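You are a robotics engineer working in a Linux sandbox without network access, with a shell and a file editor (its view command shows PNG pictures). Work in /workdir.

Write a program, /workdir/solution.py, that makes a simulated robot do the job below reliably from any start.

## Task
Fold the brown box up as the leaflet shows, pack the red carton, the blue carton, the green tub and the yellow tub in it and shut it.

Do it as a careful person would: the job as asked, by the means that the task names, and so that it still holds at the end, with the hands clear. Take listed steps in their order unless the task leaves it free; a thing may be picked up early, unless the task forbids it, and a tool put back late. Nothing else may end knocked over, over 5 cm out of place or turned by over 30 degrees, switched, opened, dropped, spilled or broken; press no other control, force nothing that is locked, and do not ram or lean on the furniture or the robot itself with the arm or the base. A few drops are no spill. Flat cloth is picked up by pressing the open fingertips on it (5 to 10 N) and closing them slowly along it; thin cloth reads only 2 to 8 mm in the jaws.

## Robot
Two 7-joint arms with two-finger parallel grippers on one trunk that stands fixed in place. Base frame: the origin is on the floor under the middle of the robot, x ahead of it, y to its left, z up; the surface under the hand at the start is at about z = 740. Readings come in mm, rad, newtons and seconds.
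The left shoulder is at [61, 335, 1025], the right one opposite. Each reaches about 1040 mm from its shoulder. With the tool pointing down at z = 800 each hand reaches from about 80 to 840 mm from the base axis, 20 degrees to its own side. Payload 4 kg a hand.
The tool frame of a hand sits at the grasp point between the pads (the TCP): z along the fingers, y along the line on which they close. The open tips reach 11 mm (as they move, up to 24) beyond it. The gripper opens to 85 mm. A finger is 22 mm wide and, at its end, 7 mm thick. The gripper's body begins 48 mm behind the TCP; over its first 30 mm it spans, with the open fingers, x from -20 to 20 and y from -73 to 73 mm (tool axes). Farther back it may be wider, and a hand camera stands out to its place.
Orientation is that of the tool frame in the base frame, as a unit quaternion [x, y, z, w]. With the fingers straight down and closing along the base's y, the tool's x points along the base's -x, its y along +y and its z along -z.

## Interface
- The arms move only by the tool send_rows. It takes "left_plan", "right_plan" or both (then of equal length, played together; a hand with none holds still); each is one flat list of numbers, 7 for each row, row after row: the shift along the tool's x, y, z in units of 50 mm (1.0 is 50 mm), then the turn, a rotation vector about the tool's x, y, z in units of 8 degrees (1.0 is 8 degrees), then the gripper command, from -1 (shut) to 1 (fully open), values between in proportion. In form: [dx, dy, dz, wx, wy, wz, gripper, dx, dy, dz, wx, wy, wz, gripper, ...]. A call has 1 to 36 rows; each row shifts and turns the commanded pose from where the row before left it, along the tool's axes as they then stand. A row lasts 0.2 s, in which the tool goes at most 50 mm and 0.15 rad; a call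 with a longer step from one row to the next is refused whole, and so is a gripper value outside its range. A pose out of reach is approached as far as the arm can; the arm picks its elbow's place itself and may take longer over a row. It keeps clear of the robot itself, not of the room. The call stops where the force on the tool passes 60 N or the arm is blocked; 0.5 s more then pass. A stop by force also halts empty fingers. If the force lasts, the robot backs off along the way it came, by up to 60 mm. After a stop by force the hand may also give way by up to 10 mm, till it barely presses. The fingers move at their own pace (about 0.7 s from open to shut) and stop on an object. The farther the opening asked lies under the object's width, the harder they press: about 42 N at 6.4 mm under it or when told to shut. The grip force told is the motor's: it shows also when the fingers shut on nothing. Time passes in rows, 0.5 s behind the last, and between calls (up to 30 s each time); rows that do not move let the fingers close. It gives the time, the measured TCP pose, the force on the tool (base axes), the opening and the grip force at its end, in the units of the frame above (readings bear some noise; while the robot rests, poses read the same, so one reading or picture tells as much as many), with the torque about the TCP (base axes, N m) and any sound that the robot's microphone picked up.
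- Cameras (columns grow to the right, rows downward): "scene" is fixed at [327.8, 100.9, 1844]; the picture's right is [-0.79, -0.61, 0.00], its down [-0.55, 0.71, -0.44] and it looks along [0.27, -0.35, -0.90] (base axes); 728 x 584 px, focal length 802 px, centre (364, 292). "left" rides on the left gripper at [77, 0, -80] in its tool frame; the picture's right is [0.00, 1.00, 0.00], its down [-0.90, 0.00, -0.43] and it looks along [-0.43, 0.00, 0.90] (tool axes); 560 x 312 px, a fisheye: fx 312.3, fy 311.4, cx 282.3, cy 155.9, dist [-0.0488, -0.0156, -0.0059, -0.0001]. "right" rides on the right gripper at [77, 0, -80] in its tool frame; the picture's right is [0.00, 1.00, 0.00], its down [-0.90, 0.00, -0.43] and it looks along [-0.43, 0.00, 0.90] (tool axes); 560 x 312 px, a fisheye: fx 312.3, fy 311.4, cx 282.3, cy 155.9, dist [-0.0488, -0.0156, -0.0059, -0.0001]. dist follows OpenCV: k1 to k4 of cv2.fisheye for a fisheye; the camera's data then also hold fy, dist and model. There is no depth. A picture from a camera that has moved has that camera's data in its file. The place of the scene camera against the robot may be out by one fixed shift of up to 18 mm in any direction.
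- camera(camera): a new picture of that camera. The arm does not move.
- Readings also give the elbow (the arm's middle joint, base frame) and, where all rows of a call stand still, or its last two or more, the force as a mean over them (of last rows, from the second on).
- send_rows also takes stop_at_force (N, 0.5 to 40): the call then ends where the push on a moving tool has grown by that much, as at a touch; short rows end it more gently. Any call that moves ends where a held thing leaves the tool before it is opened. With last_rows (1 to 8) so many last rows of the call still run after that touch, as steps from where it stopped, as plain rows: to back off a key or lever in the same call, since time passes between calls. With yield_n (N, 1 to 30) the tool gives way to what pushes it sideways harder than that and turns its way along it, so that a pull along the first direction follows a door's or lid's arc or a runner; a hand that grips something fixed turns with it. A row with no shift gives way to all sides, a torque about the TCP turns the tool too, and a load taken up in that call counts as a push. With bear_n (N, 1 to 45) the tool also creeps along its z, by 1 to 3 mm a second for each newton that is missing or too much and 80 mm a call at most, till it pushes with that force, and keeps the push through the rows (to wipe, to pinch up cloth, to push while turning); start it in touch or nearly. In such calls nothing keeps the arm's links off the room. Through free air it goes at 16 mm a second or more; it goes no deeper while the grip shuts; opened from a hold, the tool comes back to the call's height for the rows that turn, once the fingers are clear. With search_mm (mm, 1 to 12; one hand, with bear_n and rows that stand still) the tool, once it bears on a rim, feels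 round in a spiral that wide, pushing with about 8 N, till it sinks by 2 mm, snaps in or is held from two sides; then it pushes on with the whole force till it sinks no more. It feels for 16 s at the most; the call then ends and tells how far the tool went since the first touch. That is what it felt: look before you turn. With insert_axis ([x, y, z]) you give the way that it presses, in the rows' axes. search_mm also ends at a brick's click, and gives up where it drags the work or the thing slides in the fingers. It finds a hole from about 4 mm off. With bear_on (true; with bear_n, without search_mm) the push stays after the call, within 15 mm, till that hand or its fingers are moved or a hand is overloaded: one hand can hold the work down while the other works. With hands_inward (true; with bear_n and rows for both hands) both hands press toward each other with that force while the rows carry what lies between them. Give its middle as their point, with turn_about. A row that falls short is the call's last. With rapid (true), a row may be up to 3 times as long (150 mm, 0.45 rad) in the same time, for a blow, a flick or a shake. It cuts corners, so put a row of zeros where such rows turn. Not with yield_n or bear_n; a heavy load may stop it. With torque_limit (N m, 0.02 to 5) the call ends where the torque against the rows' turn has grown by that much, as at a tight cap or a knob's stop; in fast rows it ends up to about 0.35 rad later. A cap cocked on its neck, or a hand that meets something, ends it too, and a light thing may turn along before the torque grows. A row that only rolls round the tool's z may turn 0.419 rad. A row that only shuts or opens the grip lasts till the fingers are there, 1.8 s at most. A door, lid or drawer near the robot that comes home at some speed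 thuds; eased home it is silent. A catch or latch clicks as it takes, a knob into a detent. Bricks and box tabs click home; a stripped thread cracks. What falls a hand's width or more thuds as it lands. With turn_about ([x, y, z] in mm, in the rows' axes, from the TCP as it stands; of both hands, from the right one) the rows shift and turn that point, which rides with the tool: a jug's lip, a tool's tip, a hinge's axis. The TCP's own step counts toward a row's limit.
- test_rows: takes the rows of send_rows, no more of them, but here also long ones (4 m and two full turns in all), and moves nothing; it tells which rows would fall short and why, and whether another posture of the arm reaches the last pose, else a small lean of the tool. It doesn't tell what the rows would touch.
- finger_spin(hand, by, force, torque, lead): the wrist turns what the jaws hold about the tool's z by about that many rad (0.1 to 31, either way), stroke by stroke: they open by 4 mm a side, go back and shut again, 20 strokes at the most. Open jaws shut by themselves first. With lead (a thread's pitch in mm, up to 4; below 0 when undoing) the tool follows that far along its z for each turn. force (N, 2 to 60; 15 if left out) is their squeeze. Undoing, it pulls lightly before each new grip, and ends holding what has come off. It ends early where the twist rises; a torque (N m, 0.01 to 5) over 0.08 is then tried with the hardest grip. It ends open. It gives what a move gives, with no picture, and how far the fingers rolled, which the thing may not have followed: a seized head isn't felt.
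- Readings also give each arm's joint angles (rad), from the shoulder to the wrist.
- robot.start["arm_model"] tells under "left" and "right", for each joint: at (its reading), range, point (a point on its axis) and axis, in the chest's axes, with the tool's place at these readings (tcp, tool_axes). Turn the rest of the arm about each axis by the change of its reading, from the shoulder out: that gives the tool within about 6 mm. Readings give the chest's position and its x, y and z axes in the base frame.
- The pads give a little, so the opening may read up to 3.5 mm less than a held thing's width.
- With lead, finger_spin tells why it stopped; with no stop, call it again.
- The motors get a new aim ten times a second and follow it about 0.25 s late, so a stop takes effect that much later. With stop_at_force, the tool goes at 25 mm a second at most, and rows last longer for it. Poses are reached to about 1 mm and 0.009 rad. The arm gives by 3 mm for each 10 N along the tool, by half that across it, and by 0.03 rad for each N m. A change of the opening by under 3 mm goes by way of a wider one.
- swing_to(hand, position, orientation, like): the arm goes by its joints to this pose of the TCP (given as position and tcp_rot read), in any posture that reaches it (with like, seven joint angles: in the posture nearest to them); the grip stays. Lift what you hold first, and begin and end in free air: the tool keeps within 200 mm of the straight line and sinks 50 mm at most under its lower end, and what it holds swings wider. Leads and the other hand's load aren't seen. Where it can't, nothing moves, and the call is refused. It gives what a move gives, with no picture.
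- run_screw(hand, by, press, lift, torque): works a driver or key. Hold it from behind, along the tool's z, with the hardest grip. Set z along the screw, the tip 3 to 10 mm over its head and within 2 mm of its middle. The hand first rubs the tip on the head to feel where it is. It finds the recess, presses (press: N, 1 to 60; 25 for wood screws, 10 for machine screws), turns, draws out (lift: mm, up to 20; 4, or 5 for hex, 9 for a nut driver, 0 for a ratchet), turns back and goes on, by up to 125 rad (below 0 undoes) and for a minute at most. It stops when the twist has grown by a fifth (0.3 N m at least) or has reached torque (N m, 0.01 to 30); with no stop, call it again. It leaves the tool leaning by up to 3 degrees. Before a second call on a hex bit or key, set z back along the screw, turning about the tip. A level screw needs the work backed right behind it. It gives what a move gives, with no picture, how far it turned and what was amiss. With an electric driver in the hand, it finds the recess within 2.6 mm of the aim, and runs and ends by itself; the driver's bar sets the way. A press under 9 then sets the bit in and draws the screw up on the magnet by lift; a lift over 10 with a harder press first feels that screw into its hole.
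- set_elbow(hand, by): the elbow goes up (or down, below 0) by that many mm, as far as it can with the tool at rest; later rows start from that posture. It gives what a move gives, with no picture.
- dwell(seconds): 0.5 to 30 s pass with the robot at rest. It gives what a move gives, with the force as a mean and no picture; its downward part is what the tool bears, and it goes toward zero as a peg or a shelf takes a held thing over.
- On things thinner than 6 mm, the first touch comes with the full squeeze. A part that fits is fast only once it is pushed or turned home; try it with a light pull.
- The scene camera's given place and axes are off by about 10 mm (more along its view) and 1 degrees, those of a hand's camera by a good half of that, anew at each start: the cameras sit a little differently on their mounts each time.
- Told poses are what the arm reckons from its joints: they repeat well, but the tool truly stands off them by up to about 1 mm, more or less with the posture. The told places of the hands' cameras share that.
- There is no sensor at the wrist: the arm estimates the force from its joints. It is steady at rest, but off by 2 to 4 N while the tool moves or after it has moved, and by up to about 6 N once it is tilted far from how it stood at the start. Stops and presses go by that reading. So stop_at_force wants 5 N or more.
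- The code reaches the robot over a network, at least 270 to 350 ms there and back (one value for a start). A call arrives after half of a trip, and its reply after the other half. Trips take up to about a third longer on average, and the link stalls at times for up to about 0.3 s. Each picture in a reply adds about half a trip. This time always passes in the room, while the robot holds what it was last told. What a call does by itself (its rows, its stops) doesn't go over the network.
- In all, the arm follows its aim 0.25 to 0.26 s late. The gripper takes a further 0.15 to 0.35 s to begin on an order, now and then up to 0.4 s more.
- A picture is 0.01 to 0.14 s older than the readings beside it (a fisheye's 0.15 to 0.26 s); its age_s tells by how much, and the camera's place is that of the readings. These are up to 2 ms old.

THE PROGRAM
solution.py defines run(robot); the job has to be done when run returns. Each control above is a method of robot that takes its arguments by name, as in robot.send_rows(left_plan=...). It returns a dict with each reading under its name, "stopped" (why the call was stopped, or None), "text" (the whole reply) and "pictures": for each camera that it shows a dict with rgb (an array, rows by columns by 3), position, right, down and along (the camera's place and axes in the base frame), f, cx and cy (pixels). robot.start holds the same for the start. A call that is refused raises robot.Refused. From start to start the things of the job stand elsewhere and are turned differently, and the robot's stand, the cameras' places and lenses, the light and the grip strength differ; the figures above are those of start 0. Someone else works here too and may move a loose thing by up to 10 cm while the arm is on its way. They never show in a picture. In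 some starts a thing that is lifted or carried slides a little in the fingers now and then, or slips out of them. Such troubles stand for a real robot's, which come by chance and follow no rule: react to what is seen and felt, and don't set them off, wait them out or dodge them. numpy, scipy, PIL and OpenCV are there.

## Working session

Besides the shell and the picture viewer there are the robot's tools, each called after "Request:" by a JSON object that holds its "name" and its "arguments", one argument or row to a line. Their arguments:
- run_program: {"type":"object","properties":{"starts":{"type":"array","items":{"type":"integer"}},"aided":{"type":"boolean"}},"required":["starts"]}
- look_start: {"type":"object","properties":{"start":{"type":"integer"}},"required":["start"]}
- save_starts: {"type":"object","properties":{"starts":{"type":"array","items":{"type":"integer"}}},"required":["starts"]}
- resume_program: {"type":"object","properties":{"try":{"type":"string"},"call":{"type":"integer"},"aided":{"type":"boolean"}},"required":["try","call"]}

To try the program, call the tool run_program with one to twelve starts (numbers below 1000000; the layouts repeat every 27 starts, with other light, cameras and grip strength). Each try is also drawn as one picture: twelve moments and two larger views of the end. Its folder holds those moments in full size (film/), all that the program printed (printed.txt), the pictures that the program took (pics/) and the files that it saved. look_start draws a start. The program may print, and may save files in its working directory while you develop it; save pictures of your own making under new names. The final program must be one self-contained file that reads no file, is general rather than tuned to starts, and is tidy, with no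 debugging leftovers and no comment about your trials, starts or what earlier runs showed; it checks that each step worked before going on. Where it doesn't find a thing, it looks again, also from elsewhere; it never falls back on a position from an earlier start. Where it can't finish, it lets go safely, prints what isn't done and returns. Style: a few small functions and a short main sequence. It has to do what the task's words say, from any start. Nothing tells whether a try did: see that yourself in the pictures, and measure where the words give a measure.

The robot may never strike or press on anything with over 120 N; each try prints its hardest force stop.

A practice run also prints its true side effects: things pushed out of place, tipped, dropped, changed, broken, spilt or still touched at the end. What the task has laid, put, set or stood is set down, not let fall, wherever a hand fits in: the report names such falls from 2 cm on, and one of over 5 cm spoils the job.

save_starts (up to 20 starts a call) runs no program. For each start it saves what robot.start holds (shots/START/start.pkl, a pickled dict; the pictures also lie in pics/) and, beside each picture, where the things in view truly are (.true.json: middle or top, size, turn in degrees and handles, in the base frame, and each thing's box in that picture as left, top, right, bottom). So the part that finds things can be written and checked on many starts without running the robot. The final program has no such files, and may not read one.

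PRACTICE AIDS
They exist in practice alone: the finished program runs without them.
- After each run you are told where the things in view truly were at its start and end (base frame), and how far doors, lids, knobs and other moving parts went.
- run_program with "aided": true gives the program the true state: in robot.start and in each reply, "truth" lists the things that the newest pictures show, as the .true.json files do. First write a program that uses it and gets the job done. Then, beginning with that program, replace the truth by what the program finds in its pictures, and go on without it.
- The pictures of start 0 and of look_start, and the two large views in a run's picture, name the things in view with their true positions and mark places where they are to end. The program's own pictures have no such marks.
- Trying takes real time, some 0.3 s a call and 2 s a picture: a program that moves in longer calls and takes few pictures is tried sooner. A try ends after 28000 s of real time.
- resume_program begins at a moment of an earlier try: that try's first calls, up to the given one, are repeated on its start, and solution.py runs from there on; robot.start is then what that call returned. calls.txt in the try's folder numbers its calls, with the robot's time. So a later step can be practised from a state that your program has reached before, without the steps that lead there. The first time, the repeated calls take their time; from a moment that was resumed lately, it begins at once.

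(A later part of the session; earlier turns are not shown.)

```bash
cd /workdir/dev; ls -la; cat lib0.py; cat ops.py
```

```text
total 108
drwxr-xr-x 2 agent agent  4096 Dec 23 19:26 .
drwxr-xr-x 8 agent agent  4096 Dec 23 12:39 ..
-rw-r--r-- 1 agent agent  1354 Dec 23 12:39 e1.py
-rw-r--r-- 1 agent agent   682 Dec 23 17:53 e10.py
-rw-r--r-- 1 agent agent   599 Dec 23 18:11 e11.py
-rw-r--r-- 1 agent agent   428 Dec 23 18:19 e12.py
-rw-r--r-- 1 agent agent   189 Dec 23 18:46 e13.py
-rw-r--r-- 1 agent agent  1079 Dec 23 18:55 e14.py
-rw-r--r-- 1 agent agent   308 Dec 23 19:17 e15.py
-rw-r--r-- 1 agent agent  1501 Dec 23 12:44 e2.py
-rw-r--r-- 1 agent agent   484 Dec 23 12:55 e3.py
-rw-r--r-- 1 agent agent  1077 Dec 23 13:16 e4.py
-rw-r--r-- 1 agent agent  1501 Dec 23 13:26 e5.py
-rw-r--r-- 1 agent agent   509 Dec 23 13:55 e6.py
-rw-r--r-- 1 agent agent   856 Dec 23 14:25 e7.py
-rw-r--r-- 1 agent agent   556 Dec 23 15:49 e8.py
-rw-r--r-- 1 agent agent   205 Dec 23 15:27 e9.py
-rw-r--r-- 1 agent agent   832 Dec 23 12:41 geo.py
-rw-r--r-- 1 agent agent   892 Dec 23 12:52 kin.py
-rw-r--r-- 1 agent agent  6274 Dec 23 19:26 lib0.py
-rw-r--r-- 1 agent agent 18606 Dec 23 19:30 ops.py
-rw-r--r-- 1 agent agent   817 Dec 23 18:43 sheet.py
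import numpy as np, cv2, time, pickle
from scipy.spatial.transform import Rotation as Rot
np.set_printoptions(precision=1, suppress=True, linewidth=160)
HANDS=('left','right')
def A(*v): return np.array(v, float)
def unit(v): v=np.asarray(v,float); return v/np.linalg.norm(v)
def frame(z, y):
    z=unit(z); y=unit(np.asarray(y,float)-z*np.dot(y,z)); return np.column_stack([np.cross(y,z),y,z])
def framex(z,x): return frame(z,np.cross(z,x))
def rot(axis, deg): return Rot.from_rotvec(unit(axis)*np.radians(deg)).as_matrix()
X,Y,Z=np.eye(3)
def sind(a): return np.sin(np.radians(a))
def cosd(a): return np.cos(np.radians(a))
def reach(w): return float(np.interp(w,[0,10,20,40,60,72,85],[23.6,23.9,23.7,21.9,18.4,15,10.3]))
def tip(p,R,w=0): return (np.asarray(p,float)-R[:,2]*reach(w),R,w)
class Bot:
    def __init__(s, robot, n0=0):
        s.r=robot; s.last=robot.start; s.T={}; s.shown={}; s.shift={'left':A(-6.5,7,0),'right':A(-6,-2,0)}; s.quiet=False; s.only=()
        s.width={h: 85. if robot.start[h+'_grip_width']>80 else (0. if robot.start[h+'_grip_width']<5 else robot.start[h+'_grip_width']) for h in HANDS}
        s.note(robot.start); s.n=n0; s.cmd={h:s.pose(h) for h in HANDS}
    def note(s,r):
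        for t in r.get('truth',[]) or []: s.T[t['name'].replace('brown box ','')]=t
    def pose(s,h):
        return np.array(s.last[h+'_position'],float), Rot.from_quat(s.last[h+'_tcp_rot']).as_matrix()
    def force(s,h): return np.array(s.last[h+'_force'])
    def plan(s,ways,step=40,ang=0.13):
        cur={h:s.cmd[h]+(s.width[h],) for h in ways}; rows={h:[] for h in ways}
        for k in range(max(len(w) for w in ways.values())):
            seg={}; n=1
            for h,w in ways.items():
                p0,R0,g0=cur[h]; p1,R1,g1=w[min(k,len(w)-1)][:3]
                st=w[k][3] if k<len(w) and len(w[k])>3 else step
                rv=Rot.from_matrix(R0.T@R1).as_rotvec(); seg[h]=(p0,R0,np.asarray(p1,float)-p0,rv,g1); cur[h]=(np.asarray(p1,float),R1,g1)
                n=int(max(n,np.ceil(np.linalg.norm(p1-p0)/st-1e-6),np.ceil(np.linalg.norm(rv)/ang)))
            for h,(p0,R0,d,rv,g) in seg.items():
                for i in range(n):
                    Ri=R0@Rot.from_rotvec(rv*i/n).as_matrix()
                    rows[h].append([*(Ri.T@d/n/50),*(np.degrees(rv/n)/8),g/42.5-1])
        return rows
    def move(s,left=None,right=None,step=40,ang=0.13,tag='',loaded=False,**k):
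        ways={h:(w if isinstance(w,list) else [w]) for h,w in (('left',left),('right',right)) if w is not None}
        if not loaded: s.sync(*ways)
        rows=s.plan(ways,step,ang); n=len(next(iter(rows.values())))
        for i in range(0,n,36):
            s.last=s.r.send_rows(**{h+'_plan':[float(x) for r in rows[h][i:i+36] for x in r] for h in rows},**k); s.n+=1
            if s.last['stopped'] or 'out of reach' in s.last['text']: break
        odd=s.last['stopped'] or 'out of reach' in s.last['text'] or 'bear_n' in k
        for h,w in ways.items():
            s.width[h]=w[-1][2]; s.cmd[h]=s.pose(h) if odd else (np.asarray(w[-1][0],float),w[-1][1])
        msg=f'#{s.n} t={s.last["time_s"]} {tag}'
        for h in HANDS:
            if h in ways:
                p,R=s.pose(h); msg+=f' | {h[0]} e{p-ways[h][-1][0]} {np.degrees(Rot.from_matrix(R.T@ways[h][-1][1]).magnitude()):.0f}d w{s.last[h+"_grip_width"]:.0f}'
            if h in ways or np.linalg.norm(s.force(h))>5: msg+=f' F{h[0]}{np.round(s.force(h)).astype(int)}'
        extra=[l for l in s.last['text'].split('\n') if not l.startswith(('time_s','left_','right_','chest','truth','right joints','left joints'))]
        extra=' '.join(extra).replace("the force on the tool changed by as much as was asked; the commanded pose now lies on the row's line, as far along as the tool got",'touch').replace('approached as far as the arm can','')[:220]
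        if not s.quiet or tag or (extra and "touch" not in extra and len(extra)>17): print(msg,extra)
        if ('out of reach' in s.last['text'] or (s.last['stopped'] and 'stop_at_force' not in k)): raise RuntimeError(msg+extra)
        return s.last
    def mv(s,h,w,**k): return s.move(**{h:w},**k)
    def see(s,*cams,tag=''):
        seen={}
        for c in cams or ('scene',):
            r=s.r.camera(camera=c); s.n+=1; s.note(r)
            for t in r.get('truth',[]): seen[t['name'].replace('brown box ','')]=t
        sh=lambda n:''.join(w[0] for w in n.split()[:-1])+'_'+n.split()[-1]
        print(f'#{s.n} {tag} seen:',' '.join(f"{sh(n)}={t['now']:.0f}" for n,t in sorted(seen.items()) if 'now' in t and abs(t['now']-s.shown.get(n,0))>1.5 and (not s.only or any(k in n for k in s.only))), (seen['brown box']['centre'],seen['brown box']['yaw'],seen['brown box']['tilt']) if 'brown box' in seen else '')
        for n,t in seen.items():
            if 'now' in t and abs(t['now']-s.shown.get(n,0))>1.5: s.shown[n]=t['now']
    def sync(s,*hs):
        for h in hs or HANDS: s.cmd[h]=s.pose(h)
    def loc(s,h):
        p,R=s.pose(h); return s.B.T@(p+R[:,2]*reach(s.width[h])-s.O)
    def swing(s,h,p,R,like=None):
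        k={} if like is None else {'like':[float(x) for x in like]}
        s.last=s.r.swing_to(hand=h,position=[float(x) for x in p],orientation=[float(x) for x in Rot.from_matrix(R).as_quat()],**k); s.n+=1
        s.cmd[h]=(np.asarray(p,float),R)
    def home(s):
        s.swing('right',A(450,-400,1000),frame(-Z,-X),[-0.1,0.29,0,1.67,0,1.18,-1.5])
        s.swing('left',A(450,200,1000),frame(-Z,X),[0.32,0.29,0,1.67,0,1.18,-1.89])
    def press(s,h,n=20,rows=6,on=True,shift=np.zeros(3)):
        p,R=s.pose(h)
        s.last=s.r.send_rows(**{h+'_plan':[*map(float,R.T@shift/50/rows),0,0,0,s.width[h]/42.5-1]*rows},bear_n=n,bear_on=on,insert_axis=[float(x) for x in R.T@-Z]); s.n+=1; s.sync(h)
        if not s.quiet: print(f'#{s.n} press',h,s.force(h),s.pose(h)[0]-p)
    def touch(s,h,depth=20,f=6):
        p,R=s.pose(h); s.mv(h,(p-depth*Z,R,s.width[h]),step=2.5,stop_at_force=f); return bool(s.last['stopped'])
    def up(s,h,dz,w=None):
        p,R=s.pose(h); return (p+dz*Z,R,s.width[h] if w is None else w)
    def boxframe(s):
        b=s.T['brown box']; s.B=rot(Z,b['yaw']); s.O=A(b['centre'][0],b['centre'][1],740)
    def P(s,u,v,w): return s.O+s.B@A(u,v,w)
    def D(s,u,v,w): return s.B@A(u,v,w)
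SH={'left':A(60,335,1025),'right':A(60,-335,1025)}
def fits(h,p,R,lim=715): return np.linalg.norm(p-310*R[:,2]-SH[h])<lim
def carry(b,name,dest):
    for k in range(2):
        t=b.T[name]; c=A(*t['centre'][:2],740)
        rad=unit((c-SH['right'])*[1,1,0])
        axes=[rot(Z,t['yaw']+a)@X for a in ((0,90,180,270) if 'carton' in name else ())] or [rad]
        x=max(axes,key=lambda a:a@rad+0.35*abs(a@(rot(Z,t['yaw'])@X)))
        for lean in range(0,50,5):
            R=framex(-Z*cosd(lean)+x*sind(lean),x)
            if fits('right',c+90*Z,R): break
        b.move(right=[tip(c+70*Z,R,85)]); b.see('right')
    t=b.T[name]; c=A(*t['centre'][:2],740); p=c+(32-lean*0.25)*Z
    b.move(right=[(p,R,85,12),(p,R,85),(p,R,0)],tag='grip'); print(b.last['right_finger_force'],lean)
    d=A(*dest,740)-c; R2=rot(Z,-np.degrees(np.arctan2(x[1],x[0])))@R
    b.move(right=[(p+45*Z,R,0,15),(p+45*Z+d,R2,0),(p+d+10*Z,R2,0,15),(p+d,R2,0,4),(p+d,R2,0),(p+d,R2,85),(p+d+60*Z,R2,85)])
def hand_down(h,p,out,lean=None):
    rad=unit((p-SH[h])*[1,1,0])
    for a in range(0,50,5):
        R=framex(-Z*cosd(a)+rad*sind(a),out)
        if fits(h,p+70*Z,R,705): break
    return R
def drag(b,goal,gyaw):
    b.boxframe(); turn=(gyaw-b.T['brown box']['yaw']+180)%360-180
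    pts={'left':(-118,40),'right':(118,40)}
    def at(h,f):
        B=rot(Z,turn*f)@b.B; return b.O+(A(*goal,740)-b.O)*f+B@A(*pts[h],3)
    R={h:hand_down(h,at(h,0),Y if h=='left' else -Y) for h in HANDS}
    b.move(**{h:[tip(at(h,0)+60*Z,R[h]),tip(at(h,0)+14*Z,R[h])] for h in HANDS})
    z={}
    for h in HANDS: b.touch(h); z[h]=b.pose(h)[0]-at(h,0)
    b.move(**{h:[(at(h,0)+z[h]-6*Z,R[h],0,3)]*2+[(at(h,f)+z[h]-6*Z,rot(Z,turn*f)@R[h],0,8) for f in (0.25,.5,.75,1,1)] for h in HANDS},tag='drag')
    b.move(**{h:[(b.pose(h)[0],b.pose(h)[1],0,4),b.up(h,80)] for h in HANDS},loaded=True)
def leaned(h,p,x,z0=-Z,lim=712):
    rad=unit((p-SH[h])*[1,1,0])
    for a in range(0,50,2):
        R=framex(unit(z0*cosd(a)+rad*sind(a)),x)
        if all(fits(h,p+(dz-24)*-R[:,2]*0+dz*Z-24*R[:,2],R,lim) for dz in (0,60)): break
    return R
def hold(b,h,u,v,lean=20,n=42,high=75):
    s=1 if h=='right' else -1
    R=leaned(h,b.P(u,v,0),b.D(s,0,0),b.D(-s*sind(lean),0,-cosd(lean)),lim=700)
    b.mv(h,[tip(b.P(u,v,high),R),tip(b.P(u,v,16),R)]); b.touch(h); b.press(h,n); b.shift[h]=b.force(h)*[.55,.55,0]; b.press(h,n,shift=b.shift[h]); print('hold',b.force(h),b.last['stopped'],R[:,2]*100)
def leave(b,h,v=0):
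    s=1 if h=='right' else -1
    R=leaned(h,b.P(s*190,v,40),b.D(s,0,0))
    release(b,h); b.mv(h,tip(b.P(s*190,v,100),R))
def crease(b,h,hinge,out,L,top,shift=0,pre=13,dwell=3,deep=0,wait=4):
    o=b.D(*out,0); H=b.P(*hinge,0); along=np.cross(Z,o)
    R=leaned(h,H+(L+18)*o,o)
    def at(r,w,k=0): return tip(H+r*o+(w+z0)*Z+11*R[:,0]+k*shift*along,R)
    z0=0; b.mv(h,[at(L+6,70),at(L+6,9)]); b.touch(h)
    z0=b.pose(h)[0][2]-at(L+6,0)[0][2]; print('z0',round(z0,1),b.last['stopped'][:17])
    way=[at(L-pre,0)+(3,)]*3+[at((L-pre)*cosd(a),L*sind(a))+(2.5,) for a in (8,16,24,32)]
    way+=[at(L+3,L*sind(32))+(8,),at(L+6,2,1)+(10,)]
    way+=[at((L-8)*cosd(a),L*sind(a)-9,1)+(5,) for a in (20,35,50,65,80)]
    r=L-12
    arc=lambda a: at(r*cosd(a)+1.5*sind(a),1.5+r*sind(a)-1.5*cosd(a),1)
    way+=[arc(a)+(6,) for a in list(range(95,top,15))+[top]*dwell]
    if deep: p,_,_=arc(top); way+=[(p-deep*Z,R,0,4)]*wait
    b.mv(h,way,tag='crease'); b.see(h)
    b.mv(h,[arc(a) for a in range(top-20,89,-20)]+[at(25,r,1),at(30,75,1)],step=14,loaded=True); b.see(h); return at,arc
def ear(b,s,e,gap=21):
    h='right' if s>0 else 'left'; W=60
    R=framex(-Z,b.D(0,1,0))
    def at(u,v,w=12,g=W): return (b.P(s*u,e*v,w+reach(W)),R,g)
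    def arc(a,w=12,r=37):
        off=1.5+6.5*abs(cosd(a))+11*abs(sind(a))
        return at(96.5-r*sind(a)+off*cosd(a)+6.5+W/2,78+r*cosd(a)+off*sind(a),w)
    way=[arc(-65,70),arc(-65)+(20,)]+[arc(a)+(12,) for a in (-40,-15,10,35,60,85)]
    way+=[at(89,55,15)+(9,),at(89,55,15),at(89,55,15,gap),at(89,55,15,gap)]
    b.mv(h,way,tag='ear'); b.see(h)
    b.mv(h,[at(89,55,15)]*2+[at(89,80,15)+(10,),at(89,102,15)+(12,),at(89,102,70)]); b.see(h)
def front_up(b,h='left'):
    s=1 if h=='right' else -1
    R=framex(-Z,b.D(s,0,0)); r=84
    at=lambda u,a:tip(b.P(s*(u+11),-81.5-r*cosd(a),-1+r*sind(a)),R)
    b.mv(h,[(at(98,0)[0]+70*Z,R,0),(at(98,0)[0]+9*Z,R,0),at(98,0)+(4,)]+[at(82,0)+(4,)]*3+[at(82,a)+(6,) for a in (8,16,24,35,45,60,75,90,90)],tag='up'); b.see(h)
    b.mv(h,[at(82,60)+(10,),at(105,60)+(10,)],loaded=True); b.see(h)
def roll(b,h='left',u=35,ends=()):
    s=1 if h=='right' else -1
    def at(v,w,lean):
        R=framex(b.D(-s*sind(10),cosd(10)*sind(lean),-cosd(10)*cosd(lean)),b.D(s,0,0))
        return tip(b.P(s*u,v,w)+7*R[:,2],R)
    def arc(c,r,rho,lean,off=8.5): return at(c[0]+r*sind(rho)-off*cosd(rho),c[1]+r*cosd(rho)+off*sind(rho),lean)
    F,T,I=(-81.5,1.5),(-81.5,46.5),(-74.5,46.5)
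    p,R,_=arc(F,92,-62,25)
    steps=[(F,87,-50,25),(F,84,-35,25),(F,81,-20,25),(F,80,0,25),(T,35,20,25),(T,36,40,20),(T,38,60,15),(T,40,80,10),(I,34,100,0),(I,35,120,-5),(I,36,140,-15)]
    b.mv(h,[(p+50*Z-20*b.B[:,1],R,0),(p-15*b.B[:,1],R,0)]+[arc(*p)+(8,) for p in steps],tag='roll'); b.see(h)
    for st in ends:
        b.mv(h,[at(*st)+(5,)]*2,tag=f'end {st}',loaded=True); b.shown={}; b.see(h)
        if np.linalg.norm(b.force(h))>48: break
    return at
def release(b,h,up=70):
    p,R=b.pose(h); d=-b.shift[h]+30*Z
    b.mv(h,[(p+d,R,0,7),(p+d+up*Z,R,0)])
def pinch(b,h='right',u=40,lean=8):
    s=1 if h=='right' else -1
    R=framex(b.D(-s*sind(lean),0,-cosd(lean)),b.D(s,0,0))
    at=lambda v,w,g:(b.P(s*u,v,w)-24*R[:,2],R,g)
    b.mv(h,[at(-76,85,66),at(-76,30,66)+(20,),at(-76,7,66)+(8,)],tag='over'); b.see(h)
    for g in (40,28,16,0):
        b.mv(h,[at(-76,7,g)]*5,tag='pinch',loaded=True); b.shown={}; b.see(h)
    b.mv(h,[at(-77,3,0)+(2,)]*3,tag='down',loaded=True); b.shown={}; b.see(h)
    b.mv(h,[at(-78,7,40)]*5,tag='open',loaded=True); b.shown={}; b.see(h)
    b.mv(h,[at(-78,80,40)+(20,)]); b.shown={}; b.see(h)
def seat(b,h='left',u=-20):
    R=framex(-Z,b.D(1 if h=='right' else -1,0,0))
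    b.mv(h,[tip(b.P(u,-77,90),R),tip(b.P(u,-77,56),R)]+[tip(b.P(u,-77,w),R)+(3,) for w in (44,44,44)],tag='seat'); b.see(h)
    b.mv(h,[tip(b.P(u,-77,w),R)+(3,) for w in (30,30,30)],tag='seat',loaded=True); b.see(h); print(b.loc(h))
    b.mv(h,[tip(b.P(u,-77,50),R)+(6,),tip(b.P(u,-77,90),R)],loaded=True); b.see(h)
def slide(b,h,u,v,d):
    R=leaned(h,b.P(u,v,0),b.D(1 if h=='right' else -1,0,0))
    b.mv(h,[tip(b.P(u,v,90),R),tip(b.P(u,v,14),R),tip(b.P(u,v,-6),R)+(4,),tip(b.P(u,v,-6)+d,R)+(8,),tip(b.P(u,v,-6)+d,R),tip(b.P(u,v,10)+d,R)+(5,),tip(b.P(u,v,90)+d,R)],tag='slide')
def lidpath(b,h='right',u=30):
    def at(v,w,lean):
        p=b.P(u,v,w); R=leaned(h,p,b.D(1,0,0),b.D(0,-sind(lean),-cosd(lean))); return tip(p+7*R[:,2],R)
    def arc(c,r,rho,lean=0,off=12): return at(c[0]-r*sind(rho)+off*cosd(rho),c[1]+r*cosd(rho)+off*sind(rho),lean)
    return at,arc
def lid_up(b,h='right'):
    at,arc=lidpath(b,h)
    def end(a,pre,low): return at(81.5+(199.5-pre)*cosd(a)+9,7+199.5*sind(a)-low,0)
    b.mv(h,[at(305,70,0),at(305,12,0),at(305,7,0)+(3,)]+[end(0,8,0)+(4,)]*2,tag='bite'); b.see(h)
    for aa in ((3,6,10),(15,20,30),(40,50,60),(70,80,90,92)):
        b.mv(h,[end(a,np.interp(a,[0,20,50],[8,6,0]),np.interp(a,[0,10,40,90],[0,0,14,20]))+(14,) for a in aa],tag='lid up',loaded=True); b.see(h)
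    b.mv(h,[end(a,0,20)+(25,) for a in (75,60,45)]+[end(40,-25,20),end(40,-25,-50)],loaded=True); b.see(h)
def park(b,h,v=0,w=130):
    s=1 if h=='right' else -1
    b.mv(h,tip(b.P(s*230,v,w),leaned(h,b.P(s*230,v,w),b.D(s,0,0))))
def crease_dbg(b,h,hinge,out,L,top,pre=13,dwell=3):
    o=b.D(*out,0); H=b.P(*hinge,0)
    R=leaned(h,H+(L+18)*o,o)
    def at(r,w,k=0): return tip(H+r*o+(w+z0)*Z+11*R[:,0],R)
    z0=0; b.mv(h,[at(L+6,70),at(L+6,9)],tag='near'); b.touch(h)
    z0=b.pose(h)[0][2]-at(L+6,0)[0][2]; print('z0',z0,b.force(h),b.last['stopped'],R[:,2]*100); b.see(h)
    b.mv(h,[at(L-pre,0)+(3,)]*3,tag='bite'); b.see(h)
    b.mv(h,[at((L-pre)*cosd(a),L*sind(a))+(2.5,) for a in (8,16,24,32)],tag='lift',loaded=True); b.see(h)
    way=[at(L+3,L*sind(32))+(8,),at(L+6,2,1)+(10,)]
    way+=[at((L-8)*cosd(a),L*sind(a)-9,1)+(5,) for a in (20,35,50,65,80)]
    r=L-12
    arc=lambda a: at(r*cosd(a)+1.5*sind(a),1.5+r*sind(a)-1.5*cosd(a),1)
    way+=[arc(a)+(6,) for a in list(range(95,top,15))+[top]*dwell]
    b.mv(h,way,tag='crease',loaded=True); b.see(h)
    b.mv(h,[arc(a) for a in range(top-20,89,-20)]+[at(25,r,1),at(30,75,1)],step=14,loaded=True); b.see(h)
def raise_lid(b,h='right',u=35,side=40,top=95):
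    def at(psi,g,back=0,r=196,far=0):
        fold=A(u,81.5+r*cosd(psi),1.5+r*sind(psi)); phi=100+psi
        d=A(0,cosd(phi),sind(phi)); n=A(0,-sind(phi),cosd(phi))
        z=-d*cosd(side)-X*sind(side); x=-d*-sind(side)*1-X*cosd(side)
        R=framex(b.D(*z),b.D(*x))
        return (b.P(*(fold+(32+back)*d-far*n)),R,g)
    b.mv(h,[tip(b.P(120,230,130),framex(-Z,b.D(0,1,0))),at(0,60,70,198,12),at(0,60,0,198,12)+(12,),at(0,60,0,198)+(6,),at(0,0,0,198)],tag='grasp flap'); b.see(h)
    b.mv(h,[at(a,0)+(20,) for a in (10,20,30,45)],tag='raise',loaded=True); b.see(h)
    b.mv(h,[at(a,0)+(20,) for a in [60,75,85]+[top]*20],tag='raise',loaded=True); b.see(h,'scene')
    b.mv(h,[at(a,0)+(20,) for a in (80,70,60)]+[at(60,60),at(60,60,60)],tag='let go',loaded=True); b.see(h,'scene')
def pack(b,name,u,v):
    for k in range(2):
        t=b.T[name]; c=A(*t['centre'][:2],740)
        rad=unit((c-SH['right'])*[1,1,0])
        axes=[rot(Z,t['yaw']+a)@X for a in ((0,180) if 'carton' in name else ())] or [rad]
        x=max(axes,key=lambda a:a@(rad-0.3*Y))
        R=framex(-Z,x)
        b.move(right=[tip(c+110*Z,R,85),tip(c+70*Z,R,85)]); b.see('right')
    t=b.T[name]; c=A(*t['centre'][:2],740); p=c+32*Z
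    b.move(right=[(p,R,85,12),(p,R,85),(p,R,30)],tag='grip'); w=b.last['right_grip_width']
    R2=framex(-Z,b.D(1,0,0) if 'carton' in name else b.D(0,1,0)); q=b.P(u,v,35)
    b.move(right=[(p+80*Z,R,30,20),(q+80*Z,R2,30),(q+10*Z,R2,30,15),(q,R2,30,4),(q,R2,30)],tag='down'); b.see('right')
    b.move(right=[(q,R2,w+9),(q+90*Z,R2,w+9,20)]); b.see('right'); print(name,b.B.T@(A(*b.T[name]['centre'])-b.O))
def lidpt(al,be,r,off=1.5):
    t=al+be; return A(81.5+45*cosd(al)+r*cosd(t)+off*sind(t),1.5+45*sind(al)+r*sind(t)-off*cosd(t))
def close_lid(b,h='right',u=0):
    al,be=b.T['back wall']['now'],b.T['lid']['now']; print('rest',al,be)
    def at(v,w):
        p=b.P(u,v,w); l=np.interp(v,[60,230],[0,14]); R=framex(b.D(0,sind(l),-cosd(l)),b.D(0,1,0)); return tip(p+11*R[:,0],R)
    f=lidpt(al,be,153); way=[at(f[0]-40,f[1]+60),at(f[0]+10,f[1]+40),at(f[0]+25,f[1]-22)]
    def pose(t):
        k=(t-al-be)/(180-al-be); a=al+(90-al)*k; return a,t-a
    for t in (al+be+5,70,80):
        if t>al+be: f=lidpt(*pose(t),153); way+=[at(f[0],f[1]-22)+(15,)]
    b.mv(h,way,tag='close'); b.see(h,'scene')
    for ts in ((90,100,110,120),(130,140,150),(157,163),(168,172),(176,180),(182,182,182,182,182,182,182,182)):
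        b.mv(h,[at(*lidpt(*pose(t),130))+(12,) for t in ts],tag=f'close {ts[-1]}',loaded=True); b.see(h,'scene')
    p=lidpt(90,90,130)
    b.mv(h,[at(p[0],p[1]+10)+(3,),at(p[0],p[1]+80)],tag='off',loaded=True); b.see(h,'scene')
def posture(b,h,p,R):
    s=1 if h=='right' else -1; d=p-SH[h]; be=np.arctan2(d[1],d[0]); he=np.arctan2(R[1,0],R[0,0])
    b.swing(h,p,R,[s*be,.45,0,1.5,0,1.15,s*((he-be+np.pi)%(2*np.pi)-np.pi)]); print('posture',b.last[h+'_joint angles'])
def lidfinger(b,u=0):
    def at(v,w):
        p=b.P(u,v,w); l=np.interp(v,[60,230],[0,14]); R=framex(b.D(0,sind(l),-cosd(l)),b.D(0,1,0)); return tip(p+11*R[:,0],R)
    return at
def preset_lid(b,h='right'):
    al,be=b.T['back wall']['now'],b.T['lid']['now']; at=lidfinger(b)
    f=lidpt(al,be,153); way=[at(f[0]-40,f[1]+60),at(f[0]+10,f[1]+40),at(f[0]+25,f[1]-22)]
    path=[(al+5,be+2),(55,12),(66,16)]
    for p in path: f=lidpt(*p,153); way+=[at(f[0],f[1]-22)+(15,)]
    b.mv(h,way,tag='preset'); b.see(h,'scene'); b.boxframe()
    path=[(74,22),(80,28),(85,34),(88,40)]
    b.mv(h,[at(*lidpt(*p,130))+(12,) for p in path+[path[-1]]*25],tag='preset',loaded=True); b.see(h,'scene'); b.boxframe()
    b.mv(h,[at(*lidpt(*p,130))+(20,) for p in [(80,32),(70,27),(60,23),(45,15)]]+[at(*(lidpt(45,15,130)+[25,0])),at(*(lidpt(45,15,130)+[25,90]))],loaded=True); b.see(h,'scene'); b.boxframe()
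def wings(b,lean=50,r=120,d=22,inw=87):
    al,be=b.T['back wall']['now'],b.T['lid']['now']; print('rest',al,be)
    def at(h,a,e,u,up=0):
        s=1 if h=='right' else -1; v,w=lidpt(a,e,r,-d)
        R=framex(b.D(-s*sind(lean),0,-cosd(lean)),b.D(-s,0,0))
        return tip(b.P(s*u,v,w+up)-11*R[:,0],R)
    for h in HANDS: posture(b,h,*at(h,al,be,190,60)[:2])
    b.move(**{h:[at(h,al,be,125),at(h,al,be,inw)+(8,),at(h,al,be,inw)] for h in HANDS},tag='wings'); b.see('left','right')
    for ks in ((.15,.3,.45),(.6,.7),(.8,.9),(1,1)):
        b.move(**{h:[at(h,al+(89-al)*k,be+(69-be)*k,inw)+(10,) for k in ks] for h in HANDS},tag=f'wings {ks[-1]}',loaded=True); b.see('left','right')
    b.boxframe(); b.see('scene')
    R=framex(b.D(-sind(25),0,-cosd(25)),b.D(-1,0,0)); on=lambda e,up=0: tip(b.P(35,*lidpt(90,e,125))+(up+4)*Z,R)
    b.mv('right',[at('right',89,69,125)+(10,),at('right',89,69,125,70)]); b.see('right')
    b.mv('right',[on(69,50),on(69,0)+(10,)],tag='on top'); b.see('right')
    b.mv('left',[at('left',89,69,125)+(10,),at('left',89,69,160,50)]); b.see('left')
    for es in ((74,77),(80,84),(88,90),(92,)*20):
        b.mv('right',[on(e)+(6,) for e in es],tag=f'down {es[-1]}',loaded=True); b.see('left','right')
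        if np.linalg.norm(b.force('right'))>25: break
    b.mv('right',[on(88)+(3,),on(70)+(6,),on(60,60)],tag='off',loaded=True); b.see('left','right')
def flappt(al,be,ga,l=20):
    t=al+be+ga; return lidpt(al,be,153,0)+A(l*cosd(t)+1.5*sind(t),l*sind(t)-1.5*cosd(t))
def shut(b):
    al,be=b.T['back wall']['now'],b.T['lid']['now']; print('rest',al,be,b.T['lid flap']['now'])
    def front(v,w,lean=10,u=-10):
        R=framex(b.D(0,sind(lean),-cosd(lean)),b.D(0,-1,0)); return tip(b.P(u,v,w)+11*R[:,0],R)
    def rear(v,w,l=None,u=10):
        l=np.interp(v,[0,230],[-10,14]) if l is None else l
        R=framex(b.D(0,sind(l),-cosd(l)),b.D(0,1,0)); return tip(b.P(u,v,w)+11*R[:,0],R)
    posture(b,'left',*front(-130,130,20,-60)[:2]); b.mv('left',[front(-95,60,20),front(-90,22,20),front(-84,22,20)+(4,)],tag='stop'); b.see('left')
    f=lidpt(al,be,153); way=[rear(f[0]-40,f[1]+75),rear(f[0]+15,f[1]+60),rear(f[0]+30,f[1]-22)]
    for p in [(al+5,be+2),(55,10),(66,13)]: f=lidpt(*p,153); way+=[rear(f[0],f[1]-25)+(15,)]
    b.mv('right',way,tag='push'); b.see('left')
    for ps in ([(76,17),(84,22),(88,30),(89,40)],[(89,48),(89,55),(89,62),(89,62)]):
        b.mv('right',[rear(*lidpt(*p,np.interp(p[1],[17,55],[125,95])))+(12,) for p in ps],tag='push',loaded=True); b.see('left','right')
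    b.boxframe(); al,be,ga=89,62,b.T['lid flap']['now']; c=flappt(al,be,ga)
    b.mv('left',[front(-110,30,20),front(-125,c[1]+30,20),front(c[0],c[1]+25),front(c[0],c[1]-3)+(6,)],tag='take'); b.see('left')
    q=lidpt(89,62,95)
    b.mv('right',[rear(q[0]+10,q[1]+25)+(10,),rear(100,100,0,0),rear(95,28,0,0)+(15,),rear(83,28,0,0)+(4,)],tag='back'); b.see('left','right')
    for be,ga,e in ((66,72,3),(69,85,6),(71,100,10),(72,112,12),(76,110,12),(80,105,12),(83,100,12)):
        c=flappt(89,be,ga)
        b.move(left=[front(c[0]+e,c[1]-2)+(4,)]*2,right=[rear(83-e,28,0,0)]*2,tag=f'tuck {be} {ga}',loaded=True); b.see('left')
        if max(np.linalg.norm(b.force(h)) for h in HANDS)>30: break
    b.move(left=[front(c[0]-15,c[1]+2)+(4,)]*2,right=[rear(92,28,0,0)]*2,tag='ease',loaded=True); b.see('left','right')
    b.mv('right',[rear(100,130,0,0)])
    b.mv('left',[front(-100,90),front(-35,90,0),front(-35,60,0)+(8,),front(-35,40,0)+(3,)]+[front(-35,40,0)]*10,tag='press'); b.see('left','right')
    b.mv('left',[front(-35,60,0)+(3,),front(-60,130,0)],loaded=True); b.shown={}; b.see('left','right')
def shut2(b):
    al,be=b.T['back wall']['now'],b.T['lid']['now']; print('rest',al,be,b.T['lid flap']['now'])
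    def front(v,w,lean=20,u=50):
        R=framex(b.D(.3,sind(lean),-cosd(lean)),b.D(-1,0,0)); return tip(b.P(u,v-7,w),R)
    def rear(v,w,u=50,side=10):
        l=np.interp(v,[90,230],[0,14])
        R=framex(b.D(-sind(side),sind(l),-cosd(l)),b.D(0,1,0)); return tip(b.P(u,v,w)+11*R[:,0],R)
    def jaws(v,w,u=-35,g=64):
        R=framex(b.D(sind(10),0,-cosd(10)),b.D(-1,0,0)); return tip(b.P(u,v+g/2,w),R,g)
    posture(b,'left',*front(-130,130,20,-60)[:2]); b.mv('left',[front(-100,60),front(-92,25),front(-84,25)+(4,)],tag='stop'); b.see('left')
    f=lidpt(al,be,153); way=[rear(f[0]-40,f[1]+75),rear(f[0]+15,f[1]+60),rear(f[0]+30,f[1]-22)]
    for p in [(al+5,be+2),(55,10),(66,13)]: f=lidpt(*p,153); way+=[rear(f[0],f[1]-25)+(15,)]
    b.mv('right',way,tag='push'); b.see('left')
    for ps in ([(76,17),(84,22),(87,30),(87,40)],[(87,48),(87,55),(87,64),(87,64)]):
        b.mv('right',[rear(*lidpt(*p,np.interp(p[1],[17,55],[125,105])))+(12,) for p in ps],tag='push',loaded=True); b.see('left','right')
        if ps[0][1]<20: b.mv('left',[front(-125,35),front(-130,90,u=-150),jaws(-90,170,-170)]); b.see('left')
    b.boxframe(); al,be,ga=89,62,b.T['lid flap']['now']; c=flappt(al,be,ga,17)
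    b.mv('left',[jaws(c[0],c[1]+45),jaws(c[0],c[1]+15),jaws(c[0],c[1]-4)+(6,)],tag='take'); b.see('left')
    q=lidpt(89,62,105); back=lambda v,w: rear(v,w,-35,0)
    b.mv('right',[rear(q[0]+10,q[1]+25)+(10,),rear(110,100),back(100,80),back(95,28)+(15,),back(83,28)+(4,)],tag='back'); b.see('left','right')
    for be,ga,e in ((66,72,1),(70,88,3),(73,103,6),(74,105,9),(78,101,9),(81,98,9)):
        c=flappt(89,be,ga,17)
        b.move(left=[jaws(c[0]+e,c[1]-1)+(4,)]*2,right=[back(83-e,28)]*2,tag=f'tuck {be} {ga}',loaded=True); b.see('left')
        if max(np.linalg.norm(b.force(h)) for h in HANDS)>30: break
    for k in range(2):
        try: b.move(left=[jaws(c[0]-8,c[1]+2)+(4,),jaws(-92,c[1]+2)+(6,),jaws(-92,56)+(4,)][k:],right=[back(92,28)]*3,tag='ease',loaded=True); break
        except RuntimeError as e: print(e); b.sync()
    b.see('left','right')
    R=framex(b.D(-sind(15),0,-cosd(15)),b.D(1,0,0)); on=lambda w: tip(b.P(50,-40,w),R)
    b.mv('right',[back(110,100),rear(90,110),on(100),on(62)+(10,),on(40)+(3,)]+[on(40)]*10,tag='press'); b.see('left','right')
    b.mv('left',[jaws(-95,90)+(10,),jaws(-95,130,-150)]); b.see('left')
    b.mv('right',[on(60)+(3,),on(130)],loaded=True); b.shown={}; b.see('left','right')
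```

```bash
cd /workdir/dev; cat e14.py; echo ------; cat e15.py; echo -----; cat geo.py sheet.py kin.py; ls ../runs | tail -30
```

```text
def run(robot):
    b=Bot(robot,120); b.quiet=True
    b.see('left'); b.boxframe()
    hold(b,'left',-35,205,n=32); park(b,'right',200); b.see('scene','right'); b.boxframe(); crease(b,'right',(92.5,215),(1,0),36.5,175,dwell=1,deep=6,wait=20)
    b.boxframe(); crease(b,'right',(20,279.5),(0,1),37.5,100,pre=13,dwell=3); park(b,'right',200)
    leave(b,'left',200); hold(b,'right',35,205,n=32); b.see('scene','left'); b.boxframe(); crease(b,'left',(-92.5,215),(-1,0),36.5,175,dwell=1,deep=6,wait=20)
    leave(b,'right',200)
    hold(b,'left',-30,0,n=30,high=90); b.see('scene'); b.boxframe(); raise_lid(b); leave(b,'left',-20)
    posture(b,'right',*tip(b.P(330,50,220),framex(-Z,b.D(1,0,0)))[:2]); b.see('right','scene'); b.boxframe()
    for n,u,v in (('red carton',-39,33),('blue carton',39,33),('green tub',-39,-24),('yellow tub',39,-24)): pack(b,n,u,v)
    b.mv('right',[tip(b.P(0,0,240),framex(-Z,b.D(0,1,0))),tip(b.P(0,150,240),framex(-Z,b.D(0,1,0)))]); b.see('right','scene'); b.boxframe()
    shut(b)
    b.r.dwell(seconds=20); b.shown={}; b.see('scene','left','right')
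------
def run(robot):
    b=Bot(robot,180); b.quiet=True
    b.see('scene'); b.boxframe()
    b.mv('right',[tip(b.P(50,0,240),framex(-Z,b.D(0,1,0))),tip(b.P(50,150,240),framex(-Z,b.D(0,1,0)))]); b.see('right','scene'); b.boxframe()
    shut2(b)
    b.r.dwell(seconds=25); b.shown={}; b.see('scene','left','right')
-----
import json,pickle,numpy as np,cv2,glob
def truth(s):
    T={}
    for c in ['scene','left','right']:
        for t in json.load(open(f'/workdir/shots/{s}/pics/000_{c}.true.json'))['things']: T[t['name']]=t
    return T
def project(cam,P):
    d=np.asarray(P,float)-np.asarray(cam['position'])
    x,y,z=d@np.asarray(cam['right']),d@np.asarray(cam['down']),d@np.asarray(cam['along'])
    if cam.get('model')=='fisheye':
        r=np.hypot(x,y)+1e-9; th=np.arctan2(r,z); k=cam['dist']
        td=th*(1+k[0]*th**2+k[1]*th**4+k[2]*th**6+k[3]*th**8)
        return np.stack([cam['cx']+cam['f']*td*x/r,cam['cy']+cam['fy']*td*y/r],-1)
    return np.stack([cam['cx']+cam['f']*x/z,cam['cy']+cam['f']*y/z],-1)
def loadpic(path):
    cam=json.load(open(path.replace('.png','.json'))); cam['rgb']=cv2.imread(path)[:,:,::-1].copy(); return cam
import sys,cv2,glob,numpy as np
run=glob.glob(f'/workdir/runs/{sys.argv[1]}*')[0]; fs=sorted(glob.glob(run+'/pics/*.png'))
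sel=[fs[int(a)] if a.lstrip("-").isdigit() and int(a)<100 else glob.glob(f'{run}/pics/{a}*.png')[0] for a in sys.argv[2:]]
ims=[]
for f in sel:
    im=cv2.imread(f); g=min(2.5,110/max(im.mean(),1)); im=np.clip(im*max(g,1),0,255).astype(np.uint8)
    if im.shape[0]>400: im=cv2.resize(im,(560,449),interpolation=cv2.INTER_AREA)
    cv2.putText(im,f.split('/')[-1][:-4],(5,18),0,0.6,(0,255,255),1); ims.append(im)
n=3 if len(ims)>4 else 2
rows=[]
for i in range(0,len(ims),n):
    r=ims[i:i+n]; H=max(x.shape[0] for x in r)
    r=[np.pad(x,((0,H-x.shape[0]),(0,0),(0,0))) for x in r]; r+=[np.zeros_like(r[0])]*(n-len(r)); rows.append(np.hstack(r))
cv2.imwrite('/workdir/v/a.png',np.vstack(rows))
import numpy as np, pickle
from scipy.spatial.transform import Rotation as Rot
from scipy.optimize import least_squares
_s=pickle.load(open('/workdir/shots/0/start.pkl','rb')); AM=_s['arm_model']; CH=np.array([0,0,1024.7])
def fk(h,q):
    m=AM[h]; R=np.eye(3); t=np.zeros(3); pts=[]
    for i in range(7):
        a=np.array(m['axis'][i]); p=np.array(m['point'][i]); pts.append(R@p+t+CH)
        Ri=Rot.from_rotvec(a/np.linalg.norm(a)*(q[i]-m['at'][i])).as_matrix()
        t=t+R@(p-Ri@p); R=R@Ri
    return R@np.array(m['tcp'])+t+CH, R@np.array(m['tool_axes']).T, np.array(pts)
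def ik(h,p,R,q0,q3=None):
    lim=np.array(AM[h]['range'])
    def f(q):
        a,B,_=fk(h,q); return np.r_[a-p,300*Rot.from_matrix(B.T@R).as_rotvec(),(0.5*(q-q0) if q3 is None else 20*(q[2]-q3))]
    r=least_squares(f,np.clip(q0,lim[:,0]+1e-3,lim[:,1]-1e-3),bounds=lim.T); return r.x,np.linalg.norm(r.fun[:6])
020_start0
021_start0
022_start0
023_start0
024_start0
025_start0
026_start0
027_start0
028_start0
029_start0
030_start0
031_start0
032_start0
033_start0
034_start0
035_start0
036_start0
037_start0
038_start0
039_start0
040_start0
041_start0
042_start0
043_start0
044_start0
045_start0
046_start0
047_start0
048_start0
049_start0
```

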